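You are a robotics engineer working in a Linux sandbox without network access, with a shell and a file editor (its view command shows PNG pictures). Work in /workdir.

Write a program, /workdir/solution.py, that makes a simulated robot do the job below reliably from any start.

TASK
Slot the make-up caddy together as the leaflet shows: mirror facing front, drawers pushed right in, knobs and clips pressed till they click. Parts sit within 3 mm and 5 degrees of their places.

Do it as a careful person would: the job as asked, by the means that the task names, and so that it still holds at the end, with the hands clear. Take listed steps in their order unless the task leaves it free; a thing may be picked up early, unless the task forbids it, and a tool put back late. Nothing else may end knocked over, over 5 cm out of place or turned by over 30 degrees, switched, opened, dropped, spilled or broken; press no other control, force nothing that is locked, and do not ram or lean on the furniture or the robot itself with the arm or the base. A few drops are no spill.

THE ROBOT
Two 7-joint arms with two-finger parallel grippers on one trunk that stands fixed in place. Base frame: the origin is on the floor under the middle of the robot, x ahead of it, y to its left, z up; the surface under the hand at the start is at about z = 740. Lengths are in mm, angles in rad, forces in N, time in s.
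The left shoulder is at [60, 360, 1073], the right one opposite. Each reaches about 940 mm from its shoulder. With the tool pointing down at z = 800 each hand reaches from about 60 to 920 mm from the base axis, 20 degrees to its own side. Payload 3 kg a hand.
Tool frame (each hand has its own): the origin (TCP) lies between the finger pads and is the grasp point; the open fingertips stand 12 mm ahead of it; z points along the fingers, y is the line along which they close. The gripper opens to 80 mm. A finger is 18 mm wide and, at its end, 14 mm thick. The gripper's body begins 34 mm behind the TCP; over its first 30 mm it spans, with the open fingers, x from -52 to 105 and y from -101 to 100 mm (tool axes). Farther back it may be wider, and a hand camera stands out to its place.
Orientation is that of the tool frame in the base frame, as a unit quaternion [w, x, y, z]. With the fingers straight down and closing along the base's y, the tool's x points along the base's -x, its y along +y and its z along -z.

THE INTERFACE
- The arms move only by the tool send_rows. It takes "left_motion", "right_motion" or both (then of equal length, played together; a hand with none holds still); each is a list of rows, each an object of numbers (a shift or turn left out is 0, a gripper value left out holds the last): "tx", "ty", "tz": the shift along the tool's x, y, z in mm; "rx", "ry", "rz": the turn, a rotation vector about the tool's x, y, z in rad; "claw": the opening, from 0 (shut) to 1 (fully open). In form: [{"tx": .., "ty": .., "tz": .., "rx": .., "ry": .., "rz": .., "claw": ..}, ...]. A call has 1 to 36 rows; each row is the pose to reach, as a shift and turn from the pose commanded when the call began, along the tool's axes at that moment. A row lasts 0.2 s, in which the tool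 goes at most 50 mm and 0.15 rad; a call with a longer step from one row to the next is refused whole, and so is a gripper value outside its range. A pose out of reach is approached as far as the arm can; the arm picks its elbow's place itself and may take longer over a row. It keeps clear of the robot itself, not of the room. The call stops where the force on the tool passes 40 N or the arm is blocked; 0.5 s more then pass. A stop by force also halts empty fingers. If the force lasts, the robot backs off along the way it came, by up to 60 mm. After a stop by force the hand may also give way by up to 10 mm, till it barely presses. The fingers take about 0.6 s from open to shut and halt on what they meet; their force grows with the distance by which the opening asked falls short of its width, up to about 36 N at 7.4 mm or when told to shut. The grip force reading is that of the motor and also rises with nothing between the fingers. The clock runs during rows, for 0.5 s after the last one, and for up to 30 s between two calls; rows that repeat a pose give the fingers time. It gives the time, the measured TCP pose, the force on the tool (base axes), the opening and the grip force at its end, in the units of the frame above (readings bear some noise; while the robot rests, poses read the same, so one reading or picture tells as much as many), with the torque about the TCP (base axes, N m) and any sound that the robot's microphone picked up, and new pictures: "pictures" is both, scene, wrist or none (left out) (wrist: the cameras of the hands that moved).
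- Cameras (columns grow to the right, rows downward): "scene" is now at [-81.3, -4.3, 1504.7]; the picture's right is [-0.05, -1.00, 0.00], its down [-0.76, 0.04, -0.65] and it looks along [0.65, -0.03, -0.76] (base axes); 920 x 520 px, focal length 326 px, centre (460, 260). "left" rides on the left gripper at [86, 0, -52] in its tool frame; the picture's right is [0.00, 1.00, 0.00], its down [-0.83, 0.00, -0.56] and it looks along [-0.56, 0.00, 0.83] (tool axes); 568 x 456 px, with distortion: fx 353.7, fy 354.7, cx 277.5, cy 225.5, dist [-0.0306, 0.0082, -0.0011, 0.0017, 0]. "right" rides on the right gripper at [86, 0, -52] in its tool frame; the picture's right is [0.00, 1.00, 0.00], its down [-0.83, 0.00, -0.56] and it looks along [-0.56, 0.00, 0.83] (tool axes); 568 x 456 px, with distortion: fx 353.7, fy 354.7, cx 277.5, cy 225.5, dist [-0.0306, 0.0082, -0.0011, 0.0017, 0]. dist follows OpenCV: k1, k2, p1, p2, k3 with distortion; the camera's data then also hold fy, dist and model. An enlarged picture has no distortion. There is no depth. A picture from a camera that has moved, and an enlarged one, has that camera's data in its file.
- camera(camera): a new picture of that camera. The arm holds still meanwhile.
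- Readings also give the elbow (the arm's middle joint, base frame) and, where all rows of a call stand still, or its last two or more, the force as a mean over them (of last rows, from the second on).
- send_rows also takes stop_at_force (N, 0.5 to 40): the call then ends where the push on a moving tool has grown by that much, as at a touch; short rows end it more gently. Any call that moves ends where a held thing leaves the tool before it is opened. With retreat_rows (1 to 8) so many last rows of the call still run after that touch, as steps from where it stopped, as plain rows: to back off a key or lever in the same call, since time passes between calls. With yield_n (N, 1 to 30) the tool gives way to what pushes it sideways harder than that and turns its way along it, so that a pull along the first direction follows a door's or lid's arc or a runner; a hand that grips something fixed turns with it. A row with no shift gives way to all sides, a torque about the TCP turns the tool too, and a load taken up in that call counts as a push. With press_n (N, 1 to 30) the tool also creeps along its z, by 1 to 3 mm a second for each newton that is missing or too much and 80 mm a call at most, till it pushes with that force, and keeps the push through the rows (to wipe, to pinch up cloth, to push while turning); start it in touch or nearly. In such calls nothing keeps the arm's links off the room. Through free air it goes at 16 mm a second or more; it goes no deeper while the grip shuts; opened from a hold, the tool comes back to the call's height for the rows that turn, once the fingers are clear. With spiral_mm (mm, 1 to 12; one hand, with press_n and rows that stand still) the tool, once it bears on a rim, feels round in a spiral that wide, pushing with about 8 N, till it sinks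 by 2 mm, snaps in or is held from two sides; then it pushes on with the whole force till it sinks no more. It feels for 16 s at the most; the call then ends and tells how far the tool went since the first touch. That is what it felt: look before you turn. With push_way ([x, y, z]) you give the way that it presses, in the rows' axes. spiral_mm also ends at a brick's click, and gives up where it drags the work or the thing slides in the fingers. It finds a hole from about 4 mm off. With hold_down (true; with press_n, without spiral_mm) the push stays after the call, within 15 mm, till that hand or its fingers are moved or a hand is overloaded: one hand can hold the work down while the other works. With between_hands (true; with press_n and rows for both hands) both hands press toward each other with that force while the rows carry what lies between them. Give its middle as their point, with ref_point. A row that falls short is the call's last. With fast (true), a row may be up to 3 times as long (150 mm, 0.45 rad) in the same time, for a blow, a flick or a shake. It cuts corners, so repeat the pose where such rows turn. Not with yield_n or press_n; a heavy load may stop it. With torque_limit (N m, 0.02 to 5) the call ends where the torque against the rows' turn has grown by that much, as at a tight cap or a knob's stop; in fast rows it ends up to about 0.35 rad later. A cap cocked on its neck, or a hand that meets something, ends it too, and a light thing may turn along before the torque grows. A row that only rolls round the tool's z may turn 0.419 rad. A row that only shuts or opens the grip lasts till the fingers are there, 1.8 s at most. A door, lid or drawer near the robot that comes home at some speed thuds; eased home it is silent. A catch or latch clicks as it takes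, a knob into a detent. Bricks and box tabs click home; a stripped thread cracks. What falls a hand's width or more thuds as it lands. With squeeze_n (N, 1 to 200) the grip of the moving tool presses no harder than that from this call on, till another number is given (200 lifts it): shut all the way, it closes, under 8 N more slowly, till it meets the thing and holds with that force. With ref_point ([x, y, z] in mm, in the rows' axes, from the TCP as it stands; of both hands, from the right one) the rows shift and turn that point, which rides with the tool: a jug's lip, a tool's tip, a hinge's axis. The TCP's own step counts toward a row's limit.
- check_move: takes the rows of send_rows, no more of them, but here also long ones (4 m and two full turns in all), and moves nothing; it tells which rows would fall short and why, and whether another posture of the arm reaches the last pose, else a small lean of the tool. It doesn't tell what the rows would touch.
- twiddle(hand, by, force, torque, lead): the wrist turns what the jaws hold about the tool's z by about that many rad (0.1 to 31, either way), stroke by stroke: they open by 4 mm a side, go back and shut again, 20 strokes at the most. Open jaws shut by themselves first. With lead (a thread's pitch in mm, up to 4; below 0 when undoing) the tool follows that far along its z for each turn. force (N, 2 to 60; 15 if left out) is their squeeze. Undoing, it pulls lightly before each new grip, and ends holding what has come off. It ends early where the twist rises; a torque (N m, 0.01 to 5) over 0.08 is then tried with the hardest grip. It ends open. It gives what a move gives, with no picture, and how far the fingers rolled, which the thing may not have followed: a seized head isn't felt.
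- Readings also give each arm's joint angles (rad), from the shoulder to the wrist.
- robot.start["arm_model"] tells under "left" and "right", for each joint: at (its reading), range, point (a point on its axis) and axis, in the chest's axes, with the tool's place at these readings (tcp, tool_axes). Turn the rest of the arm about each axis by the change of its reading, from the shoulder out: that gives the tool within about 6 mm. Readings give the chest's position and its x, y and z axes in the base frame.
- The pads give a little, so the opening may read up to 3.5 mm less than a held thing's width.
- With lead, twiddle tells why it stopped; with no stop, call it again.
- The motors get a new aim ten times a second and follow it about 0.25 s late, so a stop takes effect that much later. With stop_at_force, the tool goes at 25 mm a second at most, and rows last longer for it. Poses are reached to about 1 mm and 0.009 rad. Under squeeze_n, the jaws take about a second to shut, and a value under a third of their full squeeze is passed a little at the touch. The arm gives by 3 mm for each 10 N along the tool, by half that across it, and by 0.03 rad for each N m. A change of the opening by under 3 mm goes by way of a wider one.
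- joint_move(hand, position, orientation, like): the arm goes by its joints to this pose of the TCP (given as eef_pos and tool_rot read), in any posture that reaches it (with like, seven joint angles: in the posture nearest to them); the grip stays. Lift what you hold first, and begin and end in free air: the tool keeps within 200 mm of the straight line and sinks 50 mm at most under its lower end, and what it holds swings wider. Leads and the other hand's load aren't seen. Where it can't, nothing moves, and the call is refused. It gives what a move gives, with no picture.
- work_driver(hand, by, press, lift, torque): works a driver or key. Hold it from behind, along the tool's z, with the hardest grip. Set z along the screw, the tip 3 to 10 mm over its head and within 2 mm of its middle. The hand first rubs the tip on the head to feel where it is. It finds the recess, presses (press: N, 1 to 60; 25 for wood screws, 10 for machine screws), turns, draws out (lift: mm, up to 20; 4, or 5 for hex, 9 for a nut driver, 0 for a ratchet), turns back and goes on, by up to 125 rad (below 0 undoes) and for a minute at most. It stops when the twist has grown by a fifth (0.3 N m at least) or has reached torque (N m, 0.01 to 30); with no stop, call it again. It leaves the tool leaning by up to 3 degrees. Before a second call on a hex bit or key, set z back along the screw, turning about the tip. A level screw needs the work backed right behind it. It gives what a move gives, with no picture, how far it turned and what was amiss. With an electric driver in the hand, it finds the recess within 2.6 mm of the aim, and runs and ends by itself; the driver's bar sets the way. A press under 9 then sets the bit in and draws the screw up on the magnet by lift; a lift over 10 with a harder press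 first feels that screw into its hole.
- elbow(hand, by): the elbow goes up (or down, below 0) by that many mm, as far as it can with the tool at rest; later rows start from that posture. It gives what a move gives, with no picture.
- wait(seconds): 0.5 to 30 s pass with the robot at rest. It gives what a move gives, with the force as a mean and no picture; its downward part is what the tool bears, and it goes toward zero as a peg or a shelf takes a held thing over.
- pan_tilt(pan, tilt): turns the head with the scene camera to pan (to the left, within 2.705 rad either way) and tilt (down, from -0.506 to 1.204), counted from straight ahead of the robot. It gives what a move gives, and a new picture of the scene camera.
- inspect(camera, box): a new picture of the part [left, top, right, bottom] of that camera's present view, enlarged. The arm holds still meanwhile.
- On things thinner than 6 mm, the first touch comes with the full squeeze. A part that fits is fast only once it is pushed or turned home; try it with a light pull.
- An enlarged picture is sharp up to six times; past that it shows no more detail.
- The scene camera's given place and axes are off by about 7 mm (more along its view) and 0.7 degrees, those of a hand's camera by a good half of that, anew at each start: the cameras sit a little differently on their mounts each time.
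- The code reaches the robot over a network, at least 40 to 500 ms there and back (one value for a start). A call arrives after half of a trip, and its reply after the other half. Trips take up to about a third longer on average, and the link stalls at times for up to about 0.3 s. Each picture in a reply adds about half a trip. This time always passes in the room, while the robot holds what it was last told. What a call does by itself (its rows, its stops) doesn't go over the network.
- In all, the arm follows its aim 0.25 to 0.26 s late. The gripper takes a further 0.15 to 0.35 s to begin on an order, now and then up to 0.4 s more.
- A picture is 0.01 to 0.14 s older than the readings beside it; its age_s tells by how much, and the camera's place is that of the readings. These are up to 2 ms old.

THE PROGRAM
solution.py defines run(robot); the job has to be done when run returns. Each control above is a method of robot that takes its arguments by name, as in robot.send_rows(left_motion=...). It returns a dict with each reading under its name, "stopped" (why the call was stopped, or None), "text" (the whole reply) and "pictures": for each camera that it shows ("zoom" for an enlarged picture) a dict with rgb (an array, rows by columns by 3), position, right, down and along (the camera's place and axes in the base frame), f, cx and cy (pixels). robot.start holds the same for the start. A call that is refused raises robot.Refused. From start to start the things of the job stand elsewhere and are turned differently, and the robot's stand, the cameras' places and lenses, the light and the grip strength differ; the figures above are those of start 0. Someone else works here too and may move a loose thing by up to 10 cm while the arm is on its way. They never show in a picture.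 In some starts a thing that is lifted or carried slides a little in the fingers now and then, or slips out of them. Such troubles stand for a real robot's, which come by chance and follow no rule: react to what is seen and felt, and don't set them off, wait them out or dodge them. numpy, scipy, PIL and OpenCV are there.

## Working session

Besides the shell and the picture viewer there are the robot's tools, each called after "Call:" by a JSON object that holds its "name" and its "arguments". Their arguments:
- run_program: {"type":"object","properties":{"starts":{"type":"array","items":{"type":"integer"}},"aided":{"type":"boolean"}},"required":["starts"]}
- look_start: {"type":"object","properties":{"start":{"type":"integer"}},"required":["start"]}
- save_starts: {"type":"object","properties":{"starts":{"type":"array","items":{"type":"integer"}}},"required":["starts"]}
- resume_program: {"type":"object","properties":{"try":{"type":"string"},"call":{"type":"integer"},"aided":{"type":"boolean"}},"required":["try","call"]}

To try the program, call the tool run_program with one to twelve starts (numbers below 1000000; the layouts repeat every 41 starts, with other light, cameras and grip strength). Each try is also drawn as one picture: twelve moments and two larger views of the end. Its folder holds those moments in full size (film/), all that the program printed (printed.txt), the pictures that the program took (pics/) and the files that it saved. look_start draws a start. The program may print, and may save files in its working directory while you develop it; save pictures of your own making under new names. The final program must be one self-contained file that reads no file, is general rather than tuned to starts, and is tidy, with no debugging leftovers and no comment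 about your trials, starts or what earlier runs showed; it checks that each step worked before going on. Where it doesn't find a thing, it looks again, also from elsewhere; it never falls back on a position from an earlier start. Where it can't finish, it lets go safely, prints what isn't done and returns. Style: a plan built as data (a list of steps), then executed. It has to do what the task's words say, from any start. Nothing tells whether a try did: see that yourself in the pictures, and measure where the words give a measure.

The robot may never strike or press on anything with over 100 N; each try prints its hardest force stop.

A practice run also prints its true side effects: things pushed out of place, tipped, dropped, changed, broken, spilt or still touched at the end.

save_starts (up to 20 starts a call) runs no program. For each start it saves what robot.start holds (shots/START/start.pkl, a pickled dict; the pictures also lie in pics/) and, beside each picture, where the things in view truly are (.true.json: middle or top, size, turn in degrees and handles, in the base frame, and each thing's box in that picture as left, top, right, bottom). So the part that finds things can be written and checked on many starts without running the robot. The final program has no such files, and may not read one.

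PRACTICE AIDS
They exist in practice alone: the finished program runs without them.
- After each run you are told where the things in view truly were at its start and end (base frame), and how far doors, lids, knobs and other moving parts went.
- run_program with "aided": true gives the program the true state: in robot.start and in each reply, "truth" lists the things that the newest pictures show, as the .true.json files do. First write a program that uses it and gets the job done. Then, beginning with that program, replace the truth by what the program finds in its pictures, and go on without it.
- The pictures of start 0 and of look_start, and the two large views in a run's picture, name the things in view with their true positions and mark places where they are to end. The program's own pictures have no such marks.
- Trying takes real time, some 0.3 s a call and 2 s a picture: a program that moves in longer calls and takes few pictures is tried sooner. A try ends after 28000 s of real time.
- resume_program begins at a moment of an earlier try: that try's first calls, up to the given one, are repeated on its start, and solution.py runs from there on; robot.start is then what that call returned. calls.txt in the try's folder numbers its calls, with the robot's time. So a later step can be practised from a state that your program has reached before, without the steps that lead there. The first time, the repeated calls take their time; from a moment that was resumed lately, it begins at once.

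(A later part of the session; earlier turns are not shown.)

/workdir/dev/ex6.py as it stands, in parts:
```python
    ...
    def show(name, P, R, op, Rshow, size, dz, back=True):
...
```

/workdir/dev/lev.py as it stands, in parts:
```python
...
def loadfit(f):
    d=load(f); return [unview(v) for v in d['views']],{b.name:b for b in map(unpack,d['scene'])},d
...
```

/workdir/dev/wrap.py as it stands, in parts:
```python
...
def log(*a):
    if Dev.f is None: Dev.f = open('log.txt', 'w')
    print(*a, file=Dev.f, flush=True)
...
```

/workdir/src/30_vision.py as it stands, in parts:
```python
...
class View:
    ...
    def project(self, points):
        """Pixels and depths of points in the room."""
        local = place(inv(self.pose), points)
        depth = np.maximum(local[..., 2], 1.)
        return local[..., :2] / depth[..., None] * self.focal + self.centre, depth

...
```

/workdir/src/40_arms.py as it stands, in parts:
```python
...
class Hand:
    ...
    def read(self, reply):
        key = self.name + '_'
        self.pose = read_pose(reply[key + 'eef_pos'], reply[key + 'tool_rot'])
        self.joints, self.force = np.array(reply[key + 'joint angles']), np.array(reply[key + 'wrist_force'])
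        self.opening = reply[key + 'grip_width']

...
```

```bash
cd /workdir; cat > dev/show.sh <<'E'
#!/bin/bash
# show.sh RUN FROM [TO]
sed -n "/== step $2 /,/== step ${3:-99} \|^end clock/p" /workdir/runs/$1*/log.txt | grep -v "send_ n1 .*w [2-8][0-9]\.\|joint n1.*w [0-9.]* *$" | sed "s/ T \[[^]]*\]//; s/{'stop_at_force': \([0-9.]*\)}/<\1>/; s/  */ /g; s/send_ //" | cut -c1-${W:-170}
E
chmod +x dev/show.sh; dev/show.sh 021 18 | head -200
```

```text
== step 18 upper knob calls 611 clock 1295 real 667
 grasp 0.5s -inf right upper knob None
 grasp 0.7s -4.9 right upper knob [ 0. 3.13 -6.86] z [-0. -0.39 0.92] x [-0. -0.92 -0.39] turn 225 lean 0
 grasp 0.3s -0.8 right upper knob [ 0. 3.13 -6.86] z [-0. -0.39 0.92] x [0. 0.92 0.39] turn 270 lean 0
 grasp 0.9s -3.5 right upper knob [ 0. 8.86 14.56] z [-0. -0.98 -0.17] x [ 0. -0.17 0.98] turn 90 lean 0
 grasp 0.3s -0.8 right upper knob [ 0. 3.13 -6.86] z [-0. -0.39 0.92] x [0. 0.92 0.39] turn 270 lean 0
 f031 0.2s | upper knob [-0.89 0.28 -0.65 -0.13 3.21 0.01] sup 0.93 n 106
#616 1324.8 r n4 [ 1.3 -0.3 48.9] -> [ 424.3 -378.9 781.1] F [-0.5 0.4 -0.1] w 23.7 
#617 1327.0 r n7 [ 0. 0. 22.] <8> -> [ 413. -379.6 761.9] F [ 0.3 -0.3 0.2] w 23.7 
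#618 1328.3 r n1 [0 0 0] 0.0 -> [ 413.2 -379.6 762.2] F [ 0.3 0.4 -0.1] w 10.9 
#619 1330.9 r n9 [-12.3 0.1 -25.1] <12> -> [ 412.9 -380.2 789.8] F [-0.8 -0.6 0. ] w 10.9 
#620 1333.2 r n7 [-49.1 0.8 -98.6] -> [ 412.9 -380.9 900.5] F [ 1. -0.4 0.2] w 10.8 
#622 1340.0 r n7 [-77.4 -0. 67.3] -> [ 450.4 -360.9 797.1] F [0.8 0.9 0.9] w 10.8 
#623 1341.4 r n3 [-18.9 -0. 16.4] -> [ 450.3 -361.4 773.1] F [-0.4 -0.3 0.3] w 10.8 
#624 1343.9 r n9 [-11.3 -0. 9.8] <4> -> [ 450.5 -360.9 757.5] F [0.6 0.2 0.1] w 10.8 
#626 1347.3 r n7 [ 0. -0. -25.] -> [ 449.7 -342. 773.9] F [ 0.2 0.6 -0.1] w 23.5 
#627 1348.9 r n4 [ -0. -0. -45.] -> [ 448.3 -307.7 804.2] F [ 0.2 -1. -0.5] w 23.5 
 f032 2.1s find upper knob q 0.62 [ 449.75 -362.49 746.34 68.42 67.68 -70.6 ]
 grasp 0.7s -3.7 right upper knob [ 0. 8.86 14.56] z [-0. -0.98 -0.17] x [ 0. -0.17 0.98] turn 90 lean 0
 grasp 0.7s -3.7 right upper knob [ 0. 8.86 14.56] z [-0. -0.98 -0.17] x [ 0. -0.17 0.98] turn 90 lean 0
 f033 0.2s | upper knob [ 0.78 0.84 -0.1 -0.49 0.15 0.1 ] sup 0.81 n 85
#635 1368.8 r n4 [-1.1 -0.9 48.2] -> [ 449.6 -378.6 777.2] F [-0.3 -0.5 0.4] w 25.5 
#636 1371.0 r n7 [-0. 0. 22.] <8> -> [ 450.3 -376.5 755.4] F [ 0. -0.3 -0.4] w 25.5 
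#637 1372.2 r n1 [0 0 0] 0.0 -> [ 450.2 -376.5 755.6] F [-0.4 0. 0.1] w 12.1 
#638 1374.7 r n9 [ -3.8 0.1 -27.7] <12> -> [ 449.8 -375.6 783.8] F [ 0.8 0.1 -1. ] w 12.1 
 f034 2.5s | upper knob [ 0.85 0.21 -0.2 -0.07 -1.05 -0.13] sup 0.80 n 102 | base [-0.08 -0.29 -0.01 0.11 0.09 -0.1 ] sup 0.85 n 2621
 sight: mates off [-0.95 -1.08 0.58] in hand [ 0.76 0.25 -0.19 -0.08 -1.1 -0.16]
#643 1387.4 r n8 [-25. 0.8 4.1] <6> -> [ 485.5 -110. 828.8] F [ 0.2 -0.5 -0.1] w 12.1 
 f035 6.3s | upper knob [ 4.31 0.01 -0.44 0.02 1.1 0.13] sup 0.65 n 66 | base [-0.15 -0.01 0.2 0.03 -0. 0.13] sup 0.84 n 2677
 sight: mates off [-1.17 -2.08 0.96] in hand [ 5.01 0.24 -0.69 -0.05 0.06 0.01]
 grasp 0.2s -1.0 left back board [ 0. 12.46 75.86] z [-0. -0.77 -0.64] x [ 0. 0.64 -0.77] turn 0 lean 0
#647 1402.1 l n6 [70.5 -0. 58.6] -> [490.4 77.3 852. ] F [-0.3 0.4 0.2] w 80.3 
#648 1404.0 l n1 [0 0 0] 0.0 -> [490.5 77.3 852.2] F [ 0.9 -0.2 0.3] w 0.1 
#649 1405.8 l n5 [ 0. 0. 40.] -> [490.1 44.7 827.9] F [-0.2 0.4 -1.3] w 0.1 
#650 1408.1 l n8 [-7.7 -0. 9.2] <3> -> [489.4 34.4 828.1] F [ 0.2 -0.2 0.4] w 0.1 STOP stopped in row 8 (left hand): force stopped in row 8 (left hand)=the force on the t
#651 1409.2 r n2 [-3.4 0.3 -0.3] -> [ 485.8 -107.6 829.7] F [0. 0. 0.6] w 12.1 
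#652 1410.4 r n2 [-0.2 0.2 0.3] -> [ 485.6 -106.7 829.7] F [-0.1 0.1 -0.2] w 12.1 
#653 1411.6 r n2 [0.3 0.1 0.2] -> [ 484.6 -106.9 828.8] F [0.3 0.4 0.6] w 12.1 
#654 1412.7 r n2 [ 0.1 -0.4 -0.2] -> [ 485.5 -107.4 828.5] F [-0.3 0.2 0. ] w 12.1 
#655 1416.3 r n14 [-23.8 0.1 3.8] <20> -> [486.5 -90.3 828.3] F [ 0.5 -19. -1.7] w 12.1 heard=snap
#656 1418.0 r n5 [ 7.2 -0.7 -0.3] -> [486.5 -93.5 828.3] F [ 0. -10.1 -0.1] w 12.0 
#657 1420.0 l n6 [ 10.5 1.5 -12.8] -> [490.7 51.2 828.5] F [ 0.1 0.3 -0.4] w 0.1 
#658 1421.8 l n5 [ 0. 0. -60.] -> [491.7 97.5 866.2] F [-1.1 -0.3 0.4] w 0.1 
#660 1424.8 r n6 [ -0. 0. -25.] -> [486.5 -93.9 853.1] F [ 0.6 0.3 -0.5] w 26.3 
#661 1426.3 r n4 [ -0. 0. -45.] -> [ 486.3 -101.9 898.2] F [ 0.1 -0.1 0.9] w 26.3 
#663 1430.3 l n5 [-59.7 -0.4 -50.6] -> [492. 99.2 944.5] F [0.2 0.4 0. ] w 0.1 
 f036 3.0s | base [ 1.13 5.77 -0.1 -0. -0.09 -0.49] sup 0.86 n 3470
 f037 1.3s | upper knob [ 0.14 -0.36 -0.81 -0.7 0.05 0.28] sup 0.79 n 94 | base [ 0.04 0.11 -0.01 0. -0.01 -0.01] sup 0.87 n 3368
 PLACED upper knob [-0.69 0.1 -0.24 -1.4 0.02 0.07] [0.7 1.41]
== step 19 mirror calls 667 clock 1436 real 868
 grasp 0.3s -3.3 left mirror [ 0. 0. 73.] z [ 0. 0. -1.] x [-1. 0. -0.] turn 0 lean 3
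 grasp 0.4s -3.3 left mirror [ 0. 0. 73.] z [ 0. 0. -1.] x [-1. 0. -0.] turn 0 lean 3
 f038 0.4s | pocket rack [ 0.25 -0.19 0.39 -0.05 0.05 0.1 ] sup 0.79 n 231
 f039 0.1s | mirror [-0.08 0.74 0.18 0.11 -0.05 -0.07] sup 0.97 n 87
#672 1449.8 l n4 [ 0.1 0.9 47.5] -> [786.5 192.5 841.8] F [-0.1 0.6 -0.5] w 26.2 
#673 1452.0 l n7 [ 0. -0. 22.] <8> -> [787.2 192.4 819.3] F [-0.5 0.2 1. ] w 26.2 
#674 1453.4 l n1 [0 0 0] 0.0 -> [787.2 192.5 819.1] F [0.6 0.8 0.6] w 5.2 
#675 1456.0 l n9 [ 0.1 0. -28. ] <12> -> [786.1 192.8 846.4] F [-0.5 -0.4 0. ] w 5.2 
#677 1461.8 l n11 [ -0.3 10.4 -187.4] -> [ 786.1 194.2 1036.2] F [ 0.9 0.8 -0.5] w 5.0 
#679 1466.8 l n3 [ 0. -0. 28.3] -> [ 489.3 0.2 1006.3] F [-0.2 0.2 0.2] w 5.0 
 f040 2.4s | mirror [-0.01 0.22 -0.34 -0.68 0.01 0.45] sup 0.86 n 289 | base [-0.61 0.08 -0.41 -0.01 0. 0.15] sup 0.84 n 3172
 sight: mates off [0.2 0.26 0.1 ] in hand [ 0.08 0.27 -0.31 -0.74 -0.05 0.47]
#683 1477.5 l n11 [ 0.4 0.1 42.6] <6> -> [488.8 0.7 964.1] F [ 0. 0. -0.1] w 5.0 
 f041 2.6s | mirror [-0.13 0.03 -0.3 0.24 -0.11 0.12] sup 0.83 n 309 | base [ 0.09 0.12 0.1 0.04 0.01 -0.13] sup 0.84 n 3107
 sight: mates off [0.18 0.47 0.05] in hand [-0.02 0.32 -0.63 -0.44 -0.19 0.66]
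#686 1483.0 l n2 [-0.1 0.1 0.2] -> [488.8 0.6 964.2] F [-0.1 0.6 -0.3] w 5.0 
#687 1484.2 l n2 [-0.3 -0.4 0.2] -> [488.9 -0.6 964.1] F [ 0.9 0.2 -0.6] w 5.0 
#688 1485.3 l n2 [-0.2 0.2 0.2] -> [490. -0.3 964. ] F [-1. 0.8 -0.3] w 5.0 
#689 1486.5 l n2 [0.3 0.1 0.1] -> [489.7 -0.2 963.5] F [-0.2 -0.1 0.3] w 5.0 
#690 1490.5 l n16 [ 0.1 0.2 29.4] <5> -> [490. -1. 937.2] F [0.4 0.2 1. ] w 5.0 STOP stopped in row 16 (left hand): force stopped in row 16 (left hand)=the force on the t
#691 1491.6 l n2 [ 0. -0. 0.] -> [490. -1. 937.2] F [-0.2 -0.1 -0.4] w 5.0 
#693 1494.8 l n6 [ 0. 0. -25.] -> [489.6 -0.5 961.8] F [ 0.6 -0.4 0.1] w 25.0 
#694 1496.3 l n4 [ 0. 0. -45.] -> [ 489.4 -0.4 1007.3] F [ 0.1 0. -0.6] w 25.0 
 f042 2.6s | base [ 0.15 0.17 -0.07 -0. -0.02 -0.01] sup 0.82 n 3533
 f043 1.4s | mirror [-0.42 0.61 -0.63 -0.05 0.5 0.65] sup 0.85 n 337 | base [ 0.06 -0.09 0. 0.01 0. 0.01] sup 0.84 n 3192
 PLACED mirror [ 0.51 -0.05 0.82 -0.3 0.09 0.3 ] [1. 0.43]
== step 20 right clip calls 697 clock 1498 real 968
 grasp 0.2s -1.7 right right clip [ 0. 0. 15.5] z [-0. -0. -1.] x [ 0. 1. -0.] turn 0 lean 0
 grasp 0.3s -4.5 left right clip [ 0. 0. 15.5] z [ 0. 0.5 -0.87] x [0. 0.87 0.5 ] turn 180 lean 0
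 grasp 0.4s -1.2 right left clip [ 0. 0. 15.5] z [ 0. 0. -1.] x [-0. -1. -0.] turn 180 lean 0
 grasp 0.3s -inf left left clip None
 grasp 0.5s -1.2 right right clip [ 0. 0. 15.5] z [ 0. 0. -1.] x [-0. -1. -0.] turn 180 lean 0
 f044 0.2s | right clip [-0.14 -0.07 -0.05 -0.74 0.32 1.14] sup 0.94 n 48
#703 1515.6 r n4 [-0.3 0.1 48.1] -> [ 606.2 -220.1 777.1] F [-0.4 -0.3 0.6] w 35.6 
#704 1517.7 r n7 [-0. -0. 22.] <8> -> [ 605.4 -219.9 755. ] F [-0.1 -0.2 -0.6] w 35.6 
#706 1521.7 r n9 [ 0.5 0. -28. ] <12> -> [ 606. -220.4 782.7] F [-0.2 0.7 -1. ] w 24.7 
#707 1524.0 r n7 [ 2.4 -0.7 -116.7] -> [ 605.8 -220.7 899.7] F [ 0.5 -1.4 -0.2] w 24.7 
 f045 2.2s | right clip [-0.56 0.08 0.28 0.07 0.91 -0.1 ] sup 0.88 n 48 | base [ 0.38 -0.28 0.25 -0.05 0.01 -0.05] sup 0.86 n 3469
 sight: mates off [ 0.26 0.55 -0.04] in hand [-0.54 0.1 0.3 0.09 1. -0.13]
#712 1537.3 r n9 [ 1.4 -0.6 33.5] <6> -> [539.4 -1.7 934.5] F [ 0. -0.3 -0.4] w 24.7 
 f046 2.1s | right clip [ 0.04 -0.14 -0.16 0.04 -0.33 -0.03] sup 0.90 n 48 | base [ 0.04 -0.38 0.06 -0.04 0.07 0.08] sup 0.84 n 3099
 sight: mates off [0.16 0.45 0.06] in hand [-0.47 -0.06 0.11 0.15 0.64 -0.16]
#715 1542.1 r n2 [0.1 0.4 0.1] -> [539.4 -1.7 934.6] F [-0.3 0.3 -0.3] w 24.7 
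#716 1543.3 r n2 [-0. -0.1 0.4] -> [539.4 -1.4 933.2] F [-0.5 0.3 -0.2] w 24.7 
#717 1544.4 r n2 [-0. 0.1 -0.3] -> [539.3 -1.4 933.3] F [0. 0.5 0.5] w 24.7 
#718 1545.5 r n2 [ 0. 0.1 -0.2] -> [539.3 -2.2 934.4] F [ 0.4 0.9 -0.1] w 24.7 
#719 1548.9 r n13 [ 0.2 -0.4 22.3] <20> -> [540.7 -0.9 918.8] F [ 0.9 -3.2 11.6] w 24.7 heard=snap
#720 1550.6 r n5 [ 1.3 -0.7 -7.1] -> [541. -0.6 918.9] F [ 0.8 -0.5 2.6] w 24.7 
#722 1554.3 r n6 [ 0. 0. -25.] -> [540.4 -1. 942.7] F [ 0.1 -0.2 0.2] w 36.6 
#723 1555.9 r n4 [ -0. 0. -45.] -> [541.5 0.3 989.3] F [ 0.4 -0.8 0. ] w 36.6 
 f047 2.0s | base [-0.15 0.28 -0.09 0.06 0.03 -0.05] sup 0.83 n 3319
 f048 1.0s | right clip [-1.43 -1.02 0.07 0.42 0.1 1.01] sup 0.69 n 90 | base [ 0.01 0.03 -0.01 0.01 0. -0. ] sup 0.84 n 3228
 PLACED right clip [0.39 0.34 1.31 0.11 0.09 1.04] [1.41 1.05]
== step 21 left clip calls 726 clock 1557 real 1063
 grasp 0.2s -1.7 right left clip [ 0. 0. 15.5] z [-0. -0. -1.] x [ 0. 1. -0.] turn 0 lean 0
 grasp 0.2s -4.4 left left clip [ 0. 0. 15.5] z [-0. -0.5 -0.87] x [-0. -0.87 0.5 ] turn 0 lean 0
 grasp 0.2s -1.7 right left clip [ 0. 0. 15.5] z [-0. -0. -1.] x [ 0. 1. -0.] turn 0 lean 0
 f049 0.1s | left clip [-0.1 -1.76 0.49 -1.45 0.18 -0.5 ] sup 0.73 n 48
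#732 1572.7 r n4 [-0.9 0.2 47.5] -> [410.4 300.6 778.8] F [-0.2 -0.4 -0.2] w 35.3 
#733 1574.9 r n7 [ 0. -0. 22.] <8> -> [410.2 298.6 756.2] F [-0.2 0.2 0.3] w 35.3 
#735 1578.6 r n9 [ -0.6 0.2 -28. ] <12> -> [410.5 298.5 783.5] F [-0.1 -0.5 -0.4] w 24.3 
#736 1581.4 r n6 [ -2. 0.8 -91. ] -> [410.2 299.6 876.3] F [-0.3 0.1 0.2] w 24.3 
#738 1589.6 r n5 [-0.1 -0.1 67.4] -> [442.5 1.2 968.2] F [ 0. -0.2 -0.2] w 24.3 
 f050 2.1s | left clip [-1.34 -0. 1.41 -0.15 -2.12 0.1 ] sup 0.79 n 53 | base [-0.31 -0.34 0.02 -0.13 -0.03 -0.08] sup 0.85 n 3509
 sight: mates off [-0.36 0.01 0.13] in hand [-1.22 -0.03 1.47 -0.13 -2.96 0.08]
#742 1599.8 r n10 [ 1.8 0.2 32.3] <6> -> [439.5 1.5 935.3] F [ 0.5 0.5 -0.1] w 24.3 
 f051 2.1s | left clip [-2.46 0.39 2.1 -0.12 0.55 -0.09] sup 0.71 n 63 | base [-0.18 -0.22 0.07 -0.02 0.04 0.05] sup 0.85 n 3175
 sight: mates off [-0.25 0.09 0.26] in hand [-3.6 0.44 3.48 -0.27 -2.05 -0.05]
#745 1604.6 r n2 [ 2.4 -0.5 -2.2] -> [437.6 1.6 937.4] F [-0.4 0.2 -1. ] w 24.3 
#746 1605.7 r n2 [-0. -0.2 -0.1] -> [437.7 0.7 937.5] F [ 0.2 0.1 -0.1] w 24.3 
#747 1606.8 r n2 [ 0.1 0.2 -0. ] -> [437.7 0.7 937.4] F [0. 0.3 0.1] w 24.3 
#748 1608.0 r n2 [ 0.1 0.2 -0.1] -> [437.3 1.8 937.4] F [-0.3 0.8 -0.2] w 24.3 
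#749 1611.1 r n12 [-0.9 -0.2 21.9] <20> -> [439.4 1.8 928. ] F [-0.3 -0.3 3.1] w 24.3 STOP stopped in row 11 (right hand): force stopped in row 11 (right hand)=the force 
#750 1613.3 r n8 [-0.3 -0. 12.4] <20> -> [441.6 2.3 926.9] F [-0.3 0.2 -0.1] w 24.3 STOP stopped in row 8 (right hand): force stopped in row 8 (right hand)=the force on t
#751 1614.9 r n4 [ 4.3 -0.9 -10.5] -> [437.6 1.2 937.8] F [-0.1 -0.1 0.1] w 24.3 
 f052 2.2s | left clip [ 0.25 -0.08 -0.02 -0.22 -0.63 -0. ] sup 0.71 n 58 | base [ 0.14 0.18 0.09 -0.01 -0. 0.02] sup 0.85 n 3189
 sight: mates off [0.23 0.08 0.16] in hand [-3.36 0.38 3.38 -0.55 -2.79 -0.06]
#754 1620.3 r n2 [-0.9 -0.1 -0. ] -> [438.7 1.5 937.9] F [0. 1. 0.2] w 24.3 
#755 1623.3 r n12 [-1.1 0.2 22. ] <20> -> [440.1 1.5 928.3] F [-0.3 0.2 1.9] w 24.3 STOP stopped in row 11 (right hand): force stopped in row 11 (right hand)=the force on
#756 1625.6 r n8 [-0.5 0. 12.8] <20> -> [440.7 2.3 927. ] F [-0.3 -0.2 0.3] w 24.3 STOP stopped in row 8 (right hand): force stopped in row 8 (right hand)=the force on th
#757 1627.3 r n4 [ 2.7 -1.1 -10.4] -> [438.2 1.2 938.3] F [ 0.2 -0.9 0.3] w 24.3 
 f053 2.3s | left clip [-0.56 0.01 0.23 -0. 0.72 -0.07] sup 0.66 n 62 | base [-0.18 0.29 -0.03 -0.04 0. 0.03] sup 0.87 n 3210
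 sight: mates off [-0.59 -0.11 0.18] in hand [-3.81 0.38 3.57 -0.55 -1.8 -0.14]
#760 1632.8 r n2 [ 1.5 0.3 -0. ] -> [437. 1.7 938.3] F [-0.1 -0.5 0.4] w 24.3 
#761 1633.9 r n2 [ 0. -0. 0.4] -> [437. 1.7 938.2] F [ 0.7 -0.1 0.4] w 24.3 
#762 1635.2 r n2 [ 0. -0. 0.3] -> [436.8 1.5 937.4] F [-0.9 -0.3 0. ] w 24.3 
#763 1636.4 r n2 [-0.1 0.1 -0.1] -> [436.7 1.4 938.4] F [-0.2 -0.3 -1. ] w 24.3 
#764 1639.5 r n13 [-0.8 0.3 22.4] <20> -> [438. 2.8 928. ] F [-0.1 0.1 2.4] w 24.3 STOP stopped in row 12 (right hand): force stopped in row 12 (right hand)=the force on 
#765 1641.8 r n8 [-0.3 0.1 12.4] <20> -> [438. 3.1 927.9] F [0. 0.9 1.5] w 24.3 STOP stopped in row 8 (right hand): force stopped in row 8 (right hand)=the force on the t
#766 1643.4 r n4 [ 1.3 -1.7 -10.1] -> [437.2 1.5 936.9] F [ 0.2 -0.2 -0.1] w 24.3 
 f054 2.1s | left clip [ 0.34 -0.11 -0.14 -0.11 -0.9 -0.08] sup 0.77 n 65 | base [ 0.13 -0.02 -0.1 0.01 0.03 0.01] sup 0.85 n 3185
 sight: mates off [ 0.21 -0.09 0.2 ] in hand [-3.47 0.28 3.29 -0.7 -2.65 -0.25]
#769 1648.5 r n2 [-1.4 0.2 0.7] -> [438.5 1.4 937.3] F [ 0.4 0.4 -0.1] w 24.3 
#770 1651.5 r n12 [-1. 0.3 22. ] <20> -> [439.5 1.8 928.1] F [-0.5 -0.6 3.5] w 24.3 STOP stopped in row 11 (right hand): force stopped in row 11 (right hand)=the force on
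#771 1653.8 r n8 [-0.6 0.1 12.8] <20> -> [440.4 1.2 926.6] F [-0.7 0.1 -0.5] w 24.3 STOP stopped in row 7 (right hand): force stopped in row 7 (right hand)=the force on t
#772 1655.3 r n4 [ 2.7 0.3 -10.6] -> [437. 2.1 937.9] F [ 0.8 -0.6 -0.6] w 24.3 
TROUBLE the left clip does not go in
end clock 1655 real 1261 calls 772
```

```bash
cd /workdir; dev/show.sh 021 16 18 | sed -n '18,200p' | grep -v "n2 \[" 
```

```text
#532 1127.1 r n36 [-64. 0.1 23.4] <8> -> [ 442.3 -130.9 835.1] F [-0.4 0.5 -0.8] w 3.6 
#533 1128.5 r n3 [-3.7 0. 1.3] <8> -> [ 442.3 -127.4 834.8] F [ 0.2 0. -0.2] w 3.6 
#535 1131.1 r n1 [0 0 0] 0.19375 -> [ 442.3 -128.3 835.5] F [-0.8 0.4 -0.2] w 15.6 
#536 1133.0 r n6 [ 0. 0. -25.] -> [ 441.8 -135.6 858.5] F [ 0.8 -0.4 -0.7] w 15.6 
#537 1134.5 r n4 [ 0. 0. -45.] -> [ 440.6 -151.7 901.3] F [ 0.4 -0.1 -0.7] w 15.6 
 f016 2.3s | base [-0.03 0.02 0.01 0.04 0. -0.01] sup 0.80 n 3471
 f017 1.3s | upper drawer [ 0.32 -0.81 -2.34 3.15 0.14 -0.05] sup 0.87 n 586 | base [-0.02 0.06 0.02 0. -0. -0.01] sup 0.89 n 2886
 PLACED upper drawer [ 0.21 -43.56 0.6 3.2 -0.01 -0.17] [44.6 3.21]
 grasp 0.1s -0.7 right upper drawer [ -0. -59.96 32.36] z [ 0. 0.77 -0.64] x [-0. -0.64 -0.77] turn 0 lean 0
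#542 1145.5 r n1 [0 0 0] 0.0 -> [ 485.2 -206.7 854.2] F [ 0. -1. 0.3] w 0.1 
#543 1147.2 r n5 [ 0. 0. 40.] -> [ 486.1 -175.1 829.8] F [-0.4 -0.1 -0.5] w 0.1 
#544 1154.2 r n31 [-35.3 0.2 47.2] <8> -> [ 485.6 -116.4 829.6] F [ 0.5 -1. 0.4] w 0.1 
#545 1155.7 r n4 [ 6.6 0.3 -8. ] -> [ 485.4 -127.2 828.8] F [-0.1 0.3 -0.8] w 0.1 
#546 1157.5 r n5 [ 0. -0. -60.] -> [ 484. -174. 865.1] F [0. 0.4 0. ] w 0.1 
 f018 2.0s | base [ 0.42 6.09 0.11 0. -0.05 -0.34] sup 0.86 n 2869
 f019 1.2s | upper drawer [-1.35 0.37 1.08 -2.02 -0.03 -0.17] sup 0.89 n 129 | base [ 0.04 0.09 0.02 -0. -0. -0. ] sup 0.89 n 2664
 PLACED upper drawer [-1.16 -0.39 1.64 1.18 -0.06 -0.33] [2.16 1.23]
 grasp 0.3s -1.4 right upper drawer [ -0. -61.26 30.5 ] z [ 0. 0.87 -0.5 ] x [-0. -0.5 -0.87] turn 0 lean 0
#551 1166.5 r n1 [0 0 0] 0.0 -> [ 483.6 -160.7 850.6] F [ 0.2 0.7 -0.1] w 0.0 
#552 1168.5 r n6 [ 0. 0. 40.] -> [ 483.7 -126.1 831.6] F [ 0.3 -0.5 -0.1] w 0.0 
#553 1171.1 r n9 [-7.6 0.1 13.8] <8> -> [ 485. -111. 831.8] F [-1.3 -1.5 0.7] w 0.0 
#554 1172.7 r n4 [ 5.1 -0.7 -9.8] -> [ 485.7 -120.7 831.6] F [-0.2 -0.8 0.3] w 0.0 
#555 1174.2 r n4 [ -0. 0. -60.] -> [ 484.3 -174.3 862.2] F [-0.9 -0.6 0.2] w 0.0 
 f020 9.7s | base [ 0.2 5.45 -0.14 -0. 0.01 -0.32] sup 0.88 n 2759
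 f021 1.0s | upper drawer [0.3 0.63 0.19 0.46 0.12 0.29] sup 0.89 n 144 | base [-0.01 0.07 0. -0. -0. -0.01] sup 0.88 n 2632
 PLACED upper drawer [-0.91 0.69 1.82 1.64 0.07 -0.04] [2.03 1.64]
 grasp 0.2s -1.4 right upper drawer [ -0. -61.26 30.5 ] z [ 0. 0.87 -0.5 ] x [-0. -0.5 -0.87] turn 0 lean 0
#561 1194.5 r n1 [0 0 0] 0.0 -> [ 484.2 -154.8 849.5] F [ 0.5 -0.7 0. ] w 0.0 
#562 1196.2 r n5 [-0. -0. 40.] -> [ 483.7 -120.5 831.6] F [ 1.1 -0.5 0.2] w 0.0 
#563 1198.8 r n9 [-7. 0. 12.9] <8> -> [ 484.9 -105.3 831.5] F [-0.4 -0.3 0.1] w 0.0 
#564 1200.3 r n4 [ 4.7 -0.1 -9.5] -> [ 485.2 -115.9 831.3] F [-0.5 0.7 0.3] w 0.0 
#565 1201.9 r n4 [ 0. 0. -60.] -> [ 484. -167.3 859.4] F [ 0.4 -0.2 0. ] w 0.0 
TROUBLE the upper drawer does not sit right
== step 17 lower knob calls 566 clock 1203 real 470
 grasp 0.4s -inf right lower knob None
 grasp 0.8s -0.9 right upper knob [ 0. 3.44 18.91] z [-0. -0.57 -0.82] x [ 0. 0.82 -0.57] turn 150 lean 0
 grasp 0.8s -0.9 right lower knob [ 0. 3.44 18.91] z [-0. -0.57 -0.82] x [ 0. 0.82 -0.57] turn 150 lean 0
 f022 0.3s | lower knob [-1.28 0.55 0.28 0.08 -0.47 -0.03] sup 0.91 n 94
#571 1213.7 r n4 [ 0.2 1.6 47.6] -> [ 737.9 -114.2 797.5] F [ 0.7 0.6 -0.7] w 25.5 
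#572 1215.8 r n7 [ 0. 0. 22.] <8> -> [ 744.5 -102.1 780.8] F [0.1 0.1 0.5] w 25.5 
#573 1217.2 r n1 [0 0 0] 0.0 -> [ 744.5 -102.1 781. ] F [ 0.4 -0.4 0.8] w 12.6 
#574 1219.5 r n8 [-16.1 -0.1 -22.9] <12> -> [ 745.1 -103. 809.1] F [ 0.3 0.2 -0.7] w 12.6 
#575 1221.7 r n6 [-52.4 -0.6 -74.6] -> [ 744. -102.3 900. ] F [-0.1 0. 0.2] w 12.6 
#577 1229.4 r n8 [-103.9 -0.2 72.4] -> [ 484.5 -154.9 774.3] F [0.4 0.3 0.2] w 12.7 
 f023 4.2s | lower knob [ 0.2 -0.16 -0.15 0.18 -1.79 -0.1 ] sup 0.69 n 138 | base [ 0.24 5.36 0.18 -0.17 0.06 -0.32] sup 0.86 n 1729
 sight: mates off [ 0.18 -0.04 0.56] in hand [ 0.37 -0.19 -0.18 0.22 -2.12 -0.12]
#581 1242.0 r n9 [18.6 0. 25.4] <6> -> [ 485.3 -123.2 774.3] F [-0.1 0.6 -0.2] w 12.7 
 f024 2.3s | lower knob [-0.66 -0.07 0.66 0.06 3.55 -0.04] sup 0.82 n 141 | base [-0. 0.04 0.04 -0.02 0.07 0.11] sup 0.86 n 1646
 sight: mates off [-0. -0.06 0.83] in hand [-0.49 -0.28 0.59 0.28 2.03 -0.17]
 grasp 0.2s -4.8 left back board [ 0. 12.46 26.86] z [-0. -0.77 -0.64] x [-0. -0.64 0.77] turn 0 lean 0
#584 1248.1 l n4 [-16. -0.2 -42.8] -> [ 628. -103.7 967.2] F [-0.1 0.7 0.5] w 79.6 
#586 1256.6 l n11 [-143.1 -0. 118.4] -> [490.4 67. 804.3] F [-0.3 0.2 0.1] w 79.6 
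#587 1258.4 l n1 [0 0 0] 0.0 -> [490.3 66.9 804.5] F [0.5 0.7 0. ] w 0.0 
#588 1260.2 l n5 [ 0. -0. 40.] -> [489.8 34.6 784.7] F [ 1.6 -3.3 16.5] w 0.0 
#589 1262.3 l n7 [7.7 0. 9.2] <3> -> [488.7 25. 779.3] F [-1.2 1.6 0.5] w 0.0 
#590 1263.9 r n4 [ 1.2 0.2 -0.9] -> [ 485.2 -123.5 775.3] F [-0.1 -0.2 -1.3] w 12.7 
#594 1270.7 r n13 [14. -0.2 19.4] <20> -> [ 487.6 -107.3 775.2] F [ -0.5 -13.6 -0.5] w 12.7 heard=snap
#596 1273.7 l n6 [-10.6 -1.7 -13.4] -> [490.2 41.2 779.1] F [ 0. -0.6 0.4] w 0.0 
#597 1275.5 l n4 [ -0. 0. -60.] -> [491.1 88.7 817.3] F [-1. -0.4 0.5] w 0.0 
#599 1278.9 r n6 [ 0. 0. -25.] -> [ 485.7 -119.1 790.9] F [ 0.3 0.1 -0.8] w 26.1 
#600 1280.4 r n4 [ 0. 0. -45.] -> [ 484. -155.4 818.5] F [-0.6 0.1 0.4] w 26.1 
#602 1286.2 l n8 [ 97.4 -0.3 -82.3] -> [490.7 88.4 944.4] F [-0.3 -0.1 -1. ] w 0.0 
#604 1293.0 l n4 [31.8 0. 48.1] -> [647.7 -24.4 888.4] F [0.1 0. 0.1] w 0.0 
 f025 4.0s | base [ 1.05 8.68 -0.19 -0.01 -0.04 -0.09] sup 0.84 n 1918
 f026 1.5s | lower knob [-0.33 3.57 3.52 -1.16 -0. 0.01] sup 0.67 n 49 | base [ 0.03 0.11 -0.04 0. -0.01 -0.03] sup 0.84 n 1881
 PLACED lower knob [-0.5 12.72 4.67 -1.14 0.01 0.02] [13.6 1.14]
 f027 3.3s | base [ 0.04 0.07 -0.1 -0.01 -0.05 0.01] sup 0.83 n 1910
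 f028 1.0s | lower knob [ 0.11 -0.19 0.44 -0.44 -0.05 -0.64] sup 0.64 n 50 | base [ 0.03 0.02 -0.01 -0. -0.01 0. ] sup 0.83 n 1859
 PLACED lower knob [-0.34 12.51 5.07 -1.57 -0.04 -0.63] [13.56 1.7 ]
 f029 2.3s | base [ 0. -0.02 -0.05 -0.01 -0.02 -0. ] sup 0.83 n 1906
 f030 0.8s | lower knob [-0.25 -0.31 0.86 0.21 0.02 0.59] sup 0.56 n 50 | base [ 0.01 0. -0.01 -0. -0. 0. ] sup 0.84 n 1858
 PLACED lower knob [-0.62 12.21 5.95 -1.37 -0.02 -0.04] [13.65 1.37]
TROUBLE the lower knob does not sit right
== step 18 upper knob calls 611 clock 1295 real 667
```

View /workdir/runs/021_start0/f051.jpg

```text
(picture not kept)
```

```bash
cd /workdir; python - <<'E'
exec(open('/workdir/dev/lev.py').read().split("if __name__")[0])
ims=[]
for f,vi in (('f044',0),('f046',0),('f046',1),('f048',0),('f048',1),('f049',0),('f051',1),('f045',1)):
    views,sc,d=loadfit(f'runs/021_start0/{f}.pkl'); v=views[vi]
    b=sc['left clip' if f=='f049' else 'right clip']
    c,dep=v.project(b.middle); r=int(26*v.focal/dep)
    im=cv2.getRectSubPix(np.ascontiguousarray(v.rgb[...,::-1]),(2*r,2*r),tuple(map(float,c)))
    im=cv2.resize(im,(400,400),interpolation=cv2.INTER_CUBIC)[::-1,::-1]
    ims.append(np.clip(im*1.3,0,255).astype(np.uint8))
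cv2.imwrite('pics/clips.png',np.vstack([np.hstack(ims[:4]),np.hstack(ims[4:])]))
E
```

```text
(no output)
```

View /workdir/pics/clips.png

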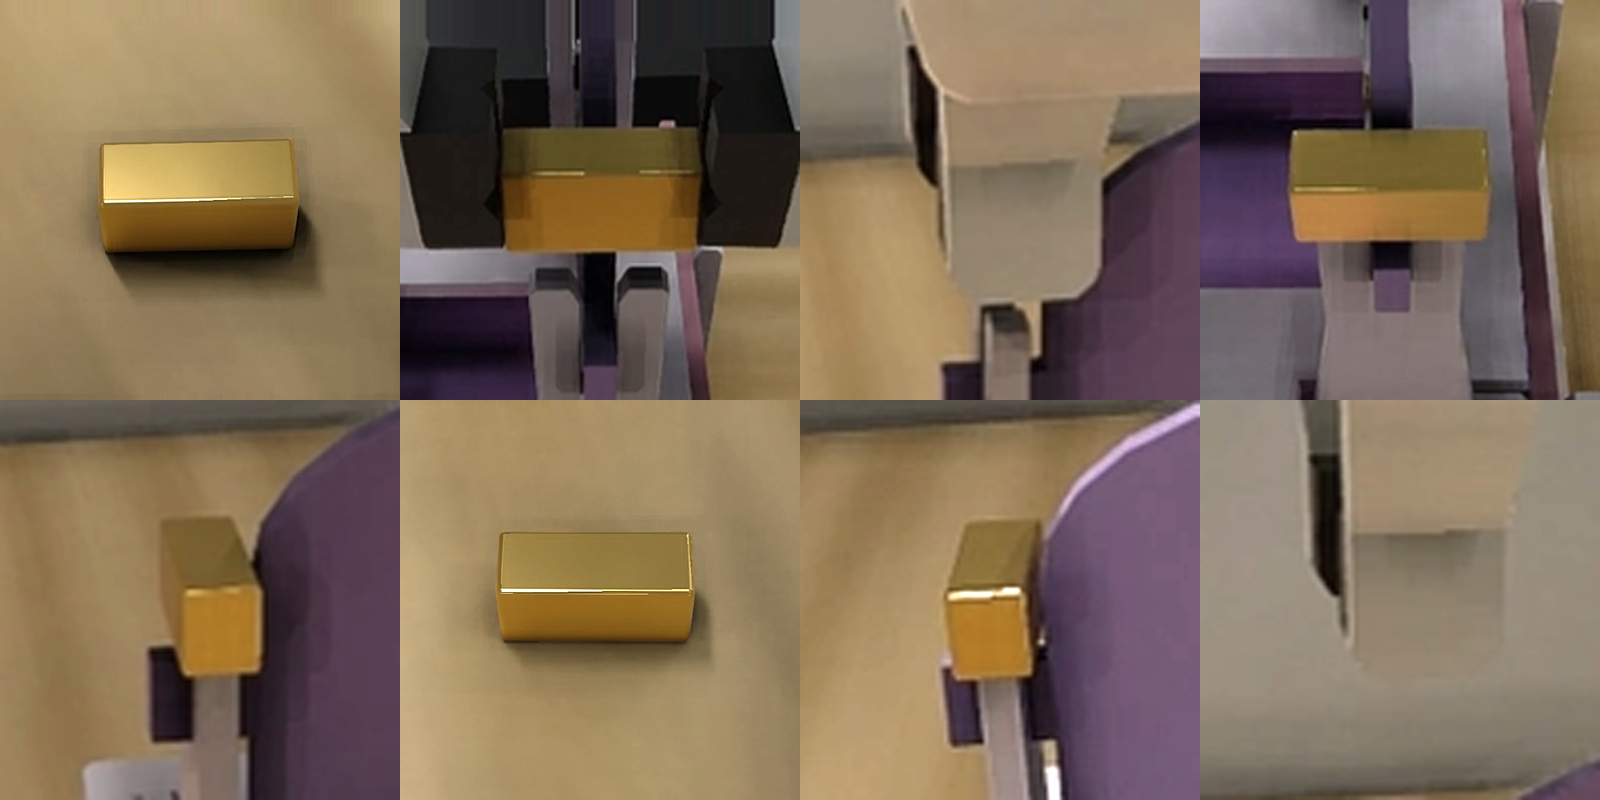

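```bash
cd /workdir && wc -l src/*.py && ls dev runs | head -100
```

```text
  108 src/10_frames.py
  346 src/20_shapes.py
  292 src/30_vision.py
  252 src/40_arms.py
  182 src/50_bench.py
  110 src/60_survey.py
  112 src/70_take.py
   63 src/75_turn.py
  142 src/77_room.py
  203 src/80_set.py
  127 src/90_plan.py
 1937 total
dev:
base.py
build.py
cal1.py
cal2.py
col.py
crop.py
dry.py
ex1.py
ex2.py
ex3.py
ex4.py
ex5.py
ex6.py
ex7.py
h_err.py
h_ik.py
lev.py
lib.py
meas.py
mont.py
replay.py
show.sh
sub.py
t1.py
t10.py
t11.py
t2.py
t3.py
t4.py
t5.py
t6.py
t7.py
t8.py
t9.py
wrap.py

runs:
002_start1
004_start0
005_start0
006_start0
007_start1
007_start10
007_start2
007_start23
007_start27
007_start29
007_start3
007_start5
007_start7
007_start9
008_start0
009_start0
010_start0
011_start0
012_start0
013_start0
014_start0
015_start0
016_start0
017_start0
017_start2
017_start3
018_start0
019_start0
020_start0
021_start0
```

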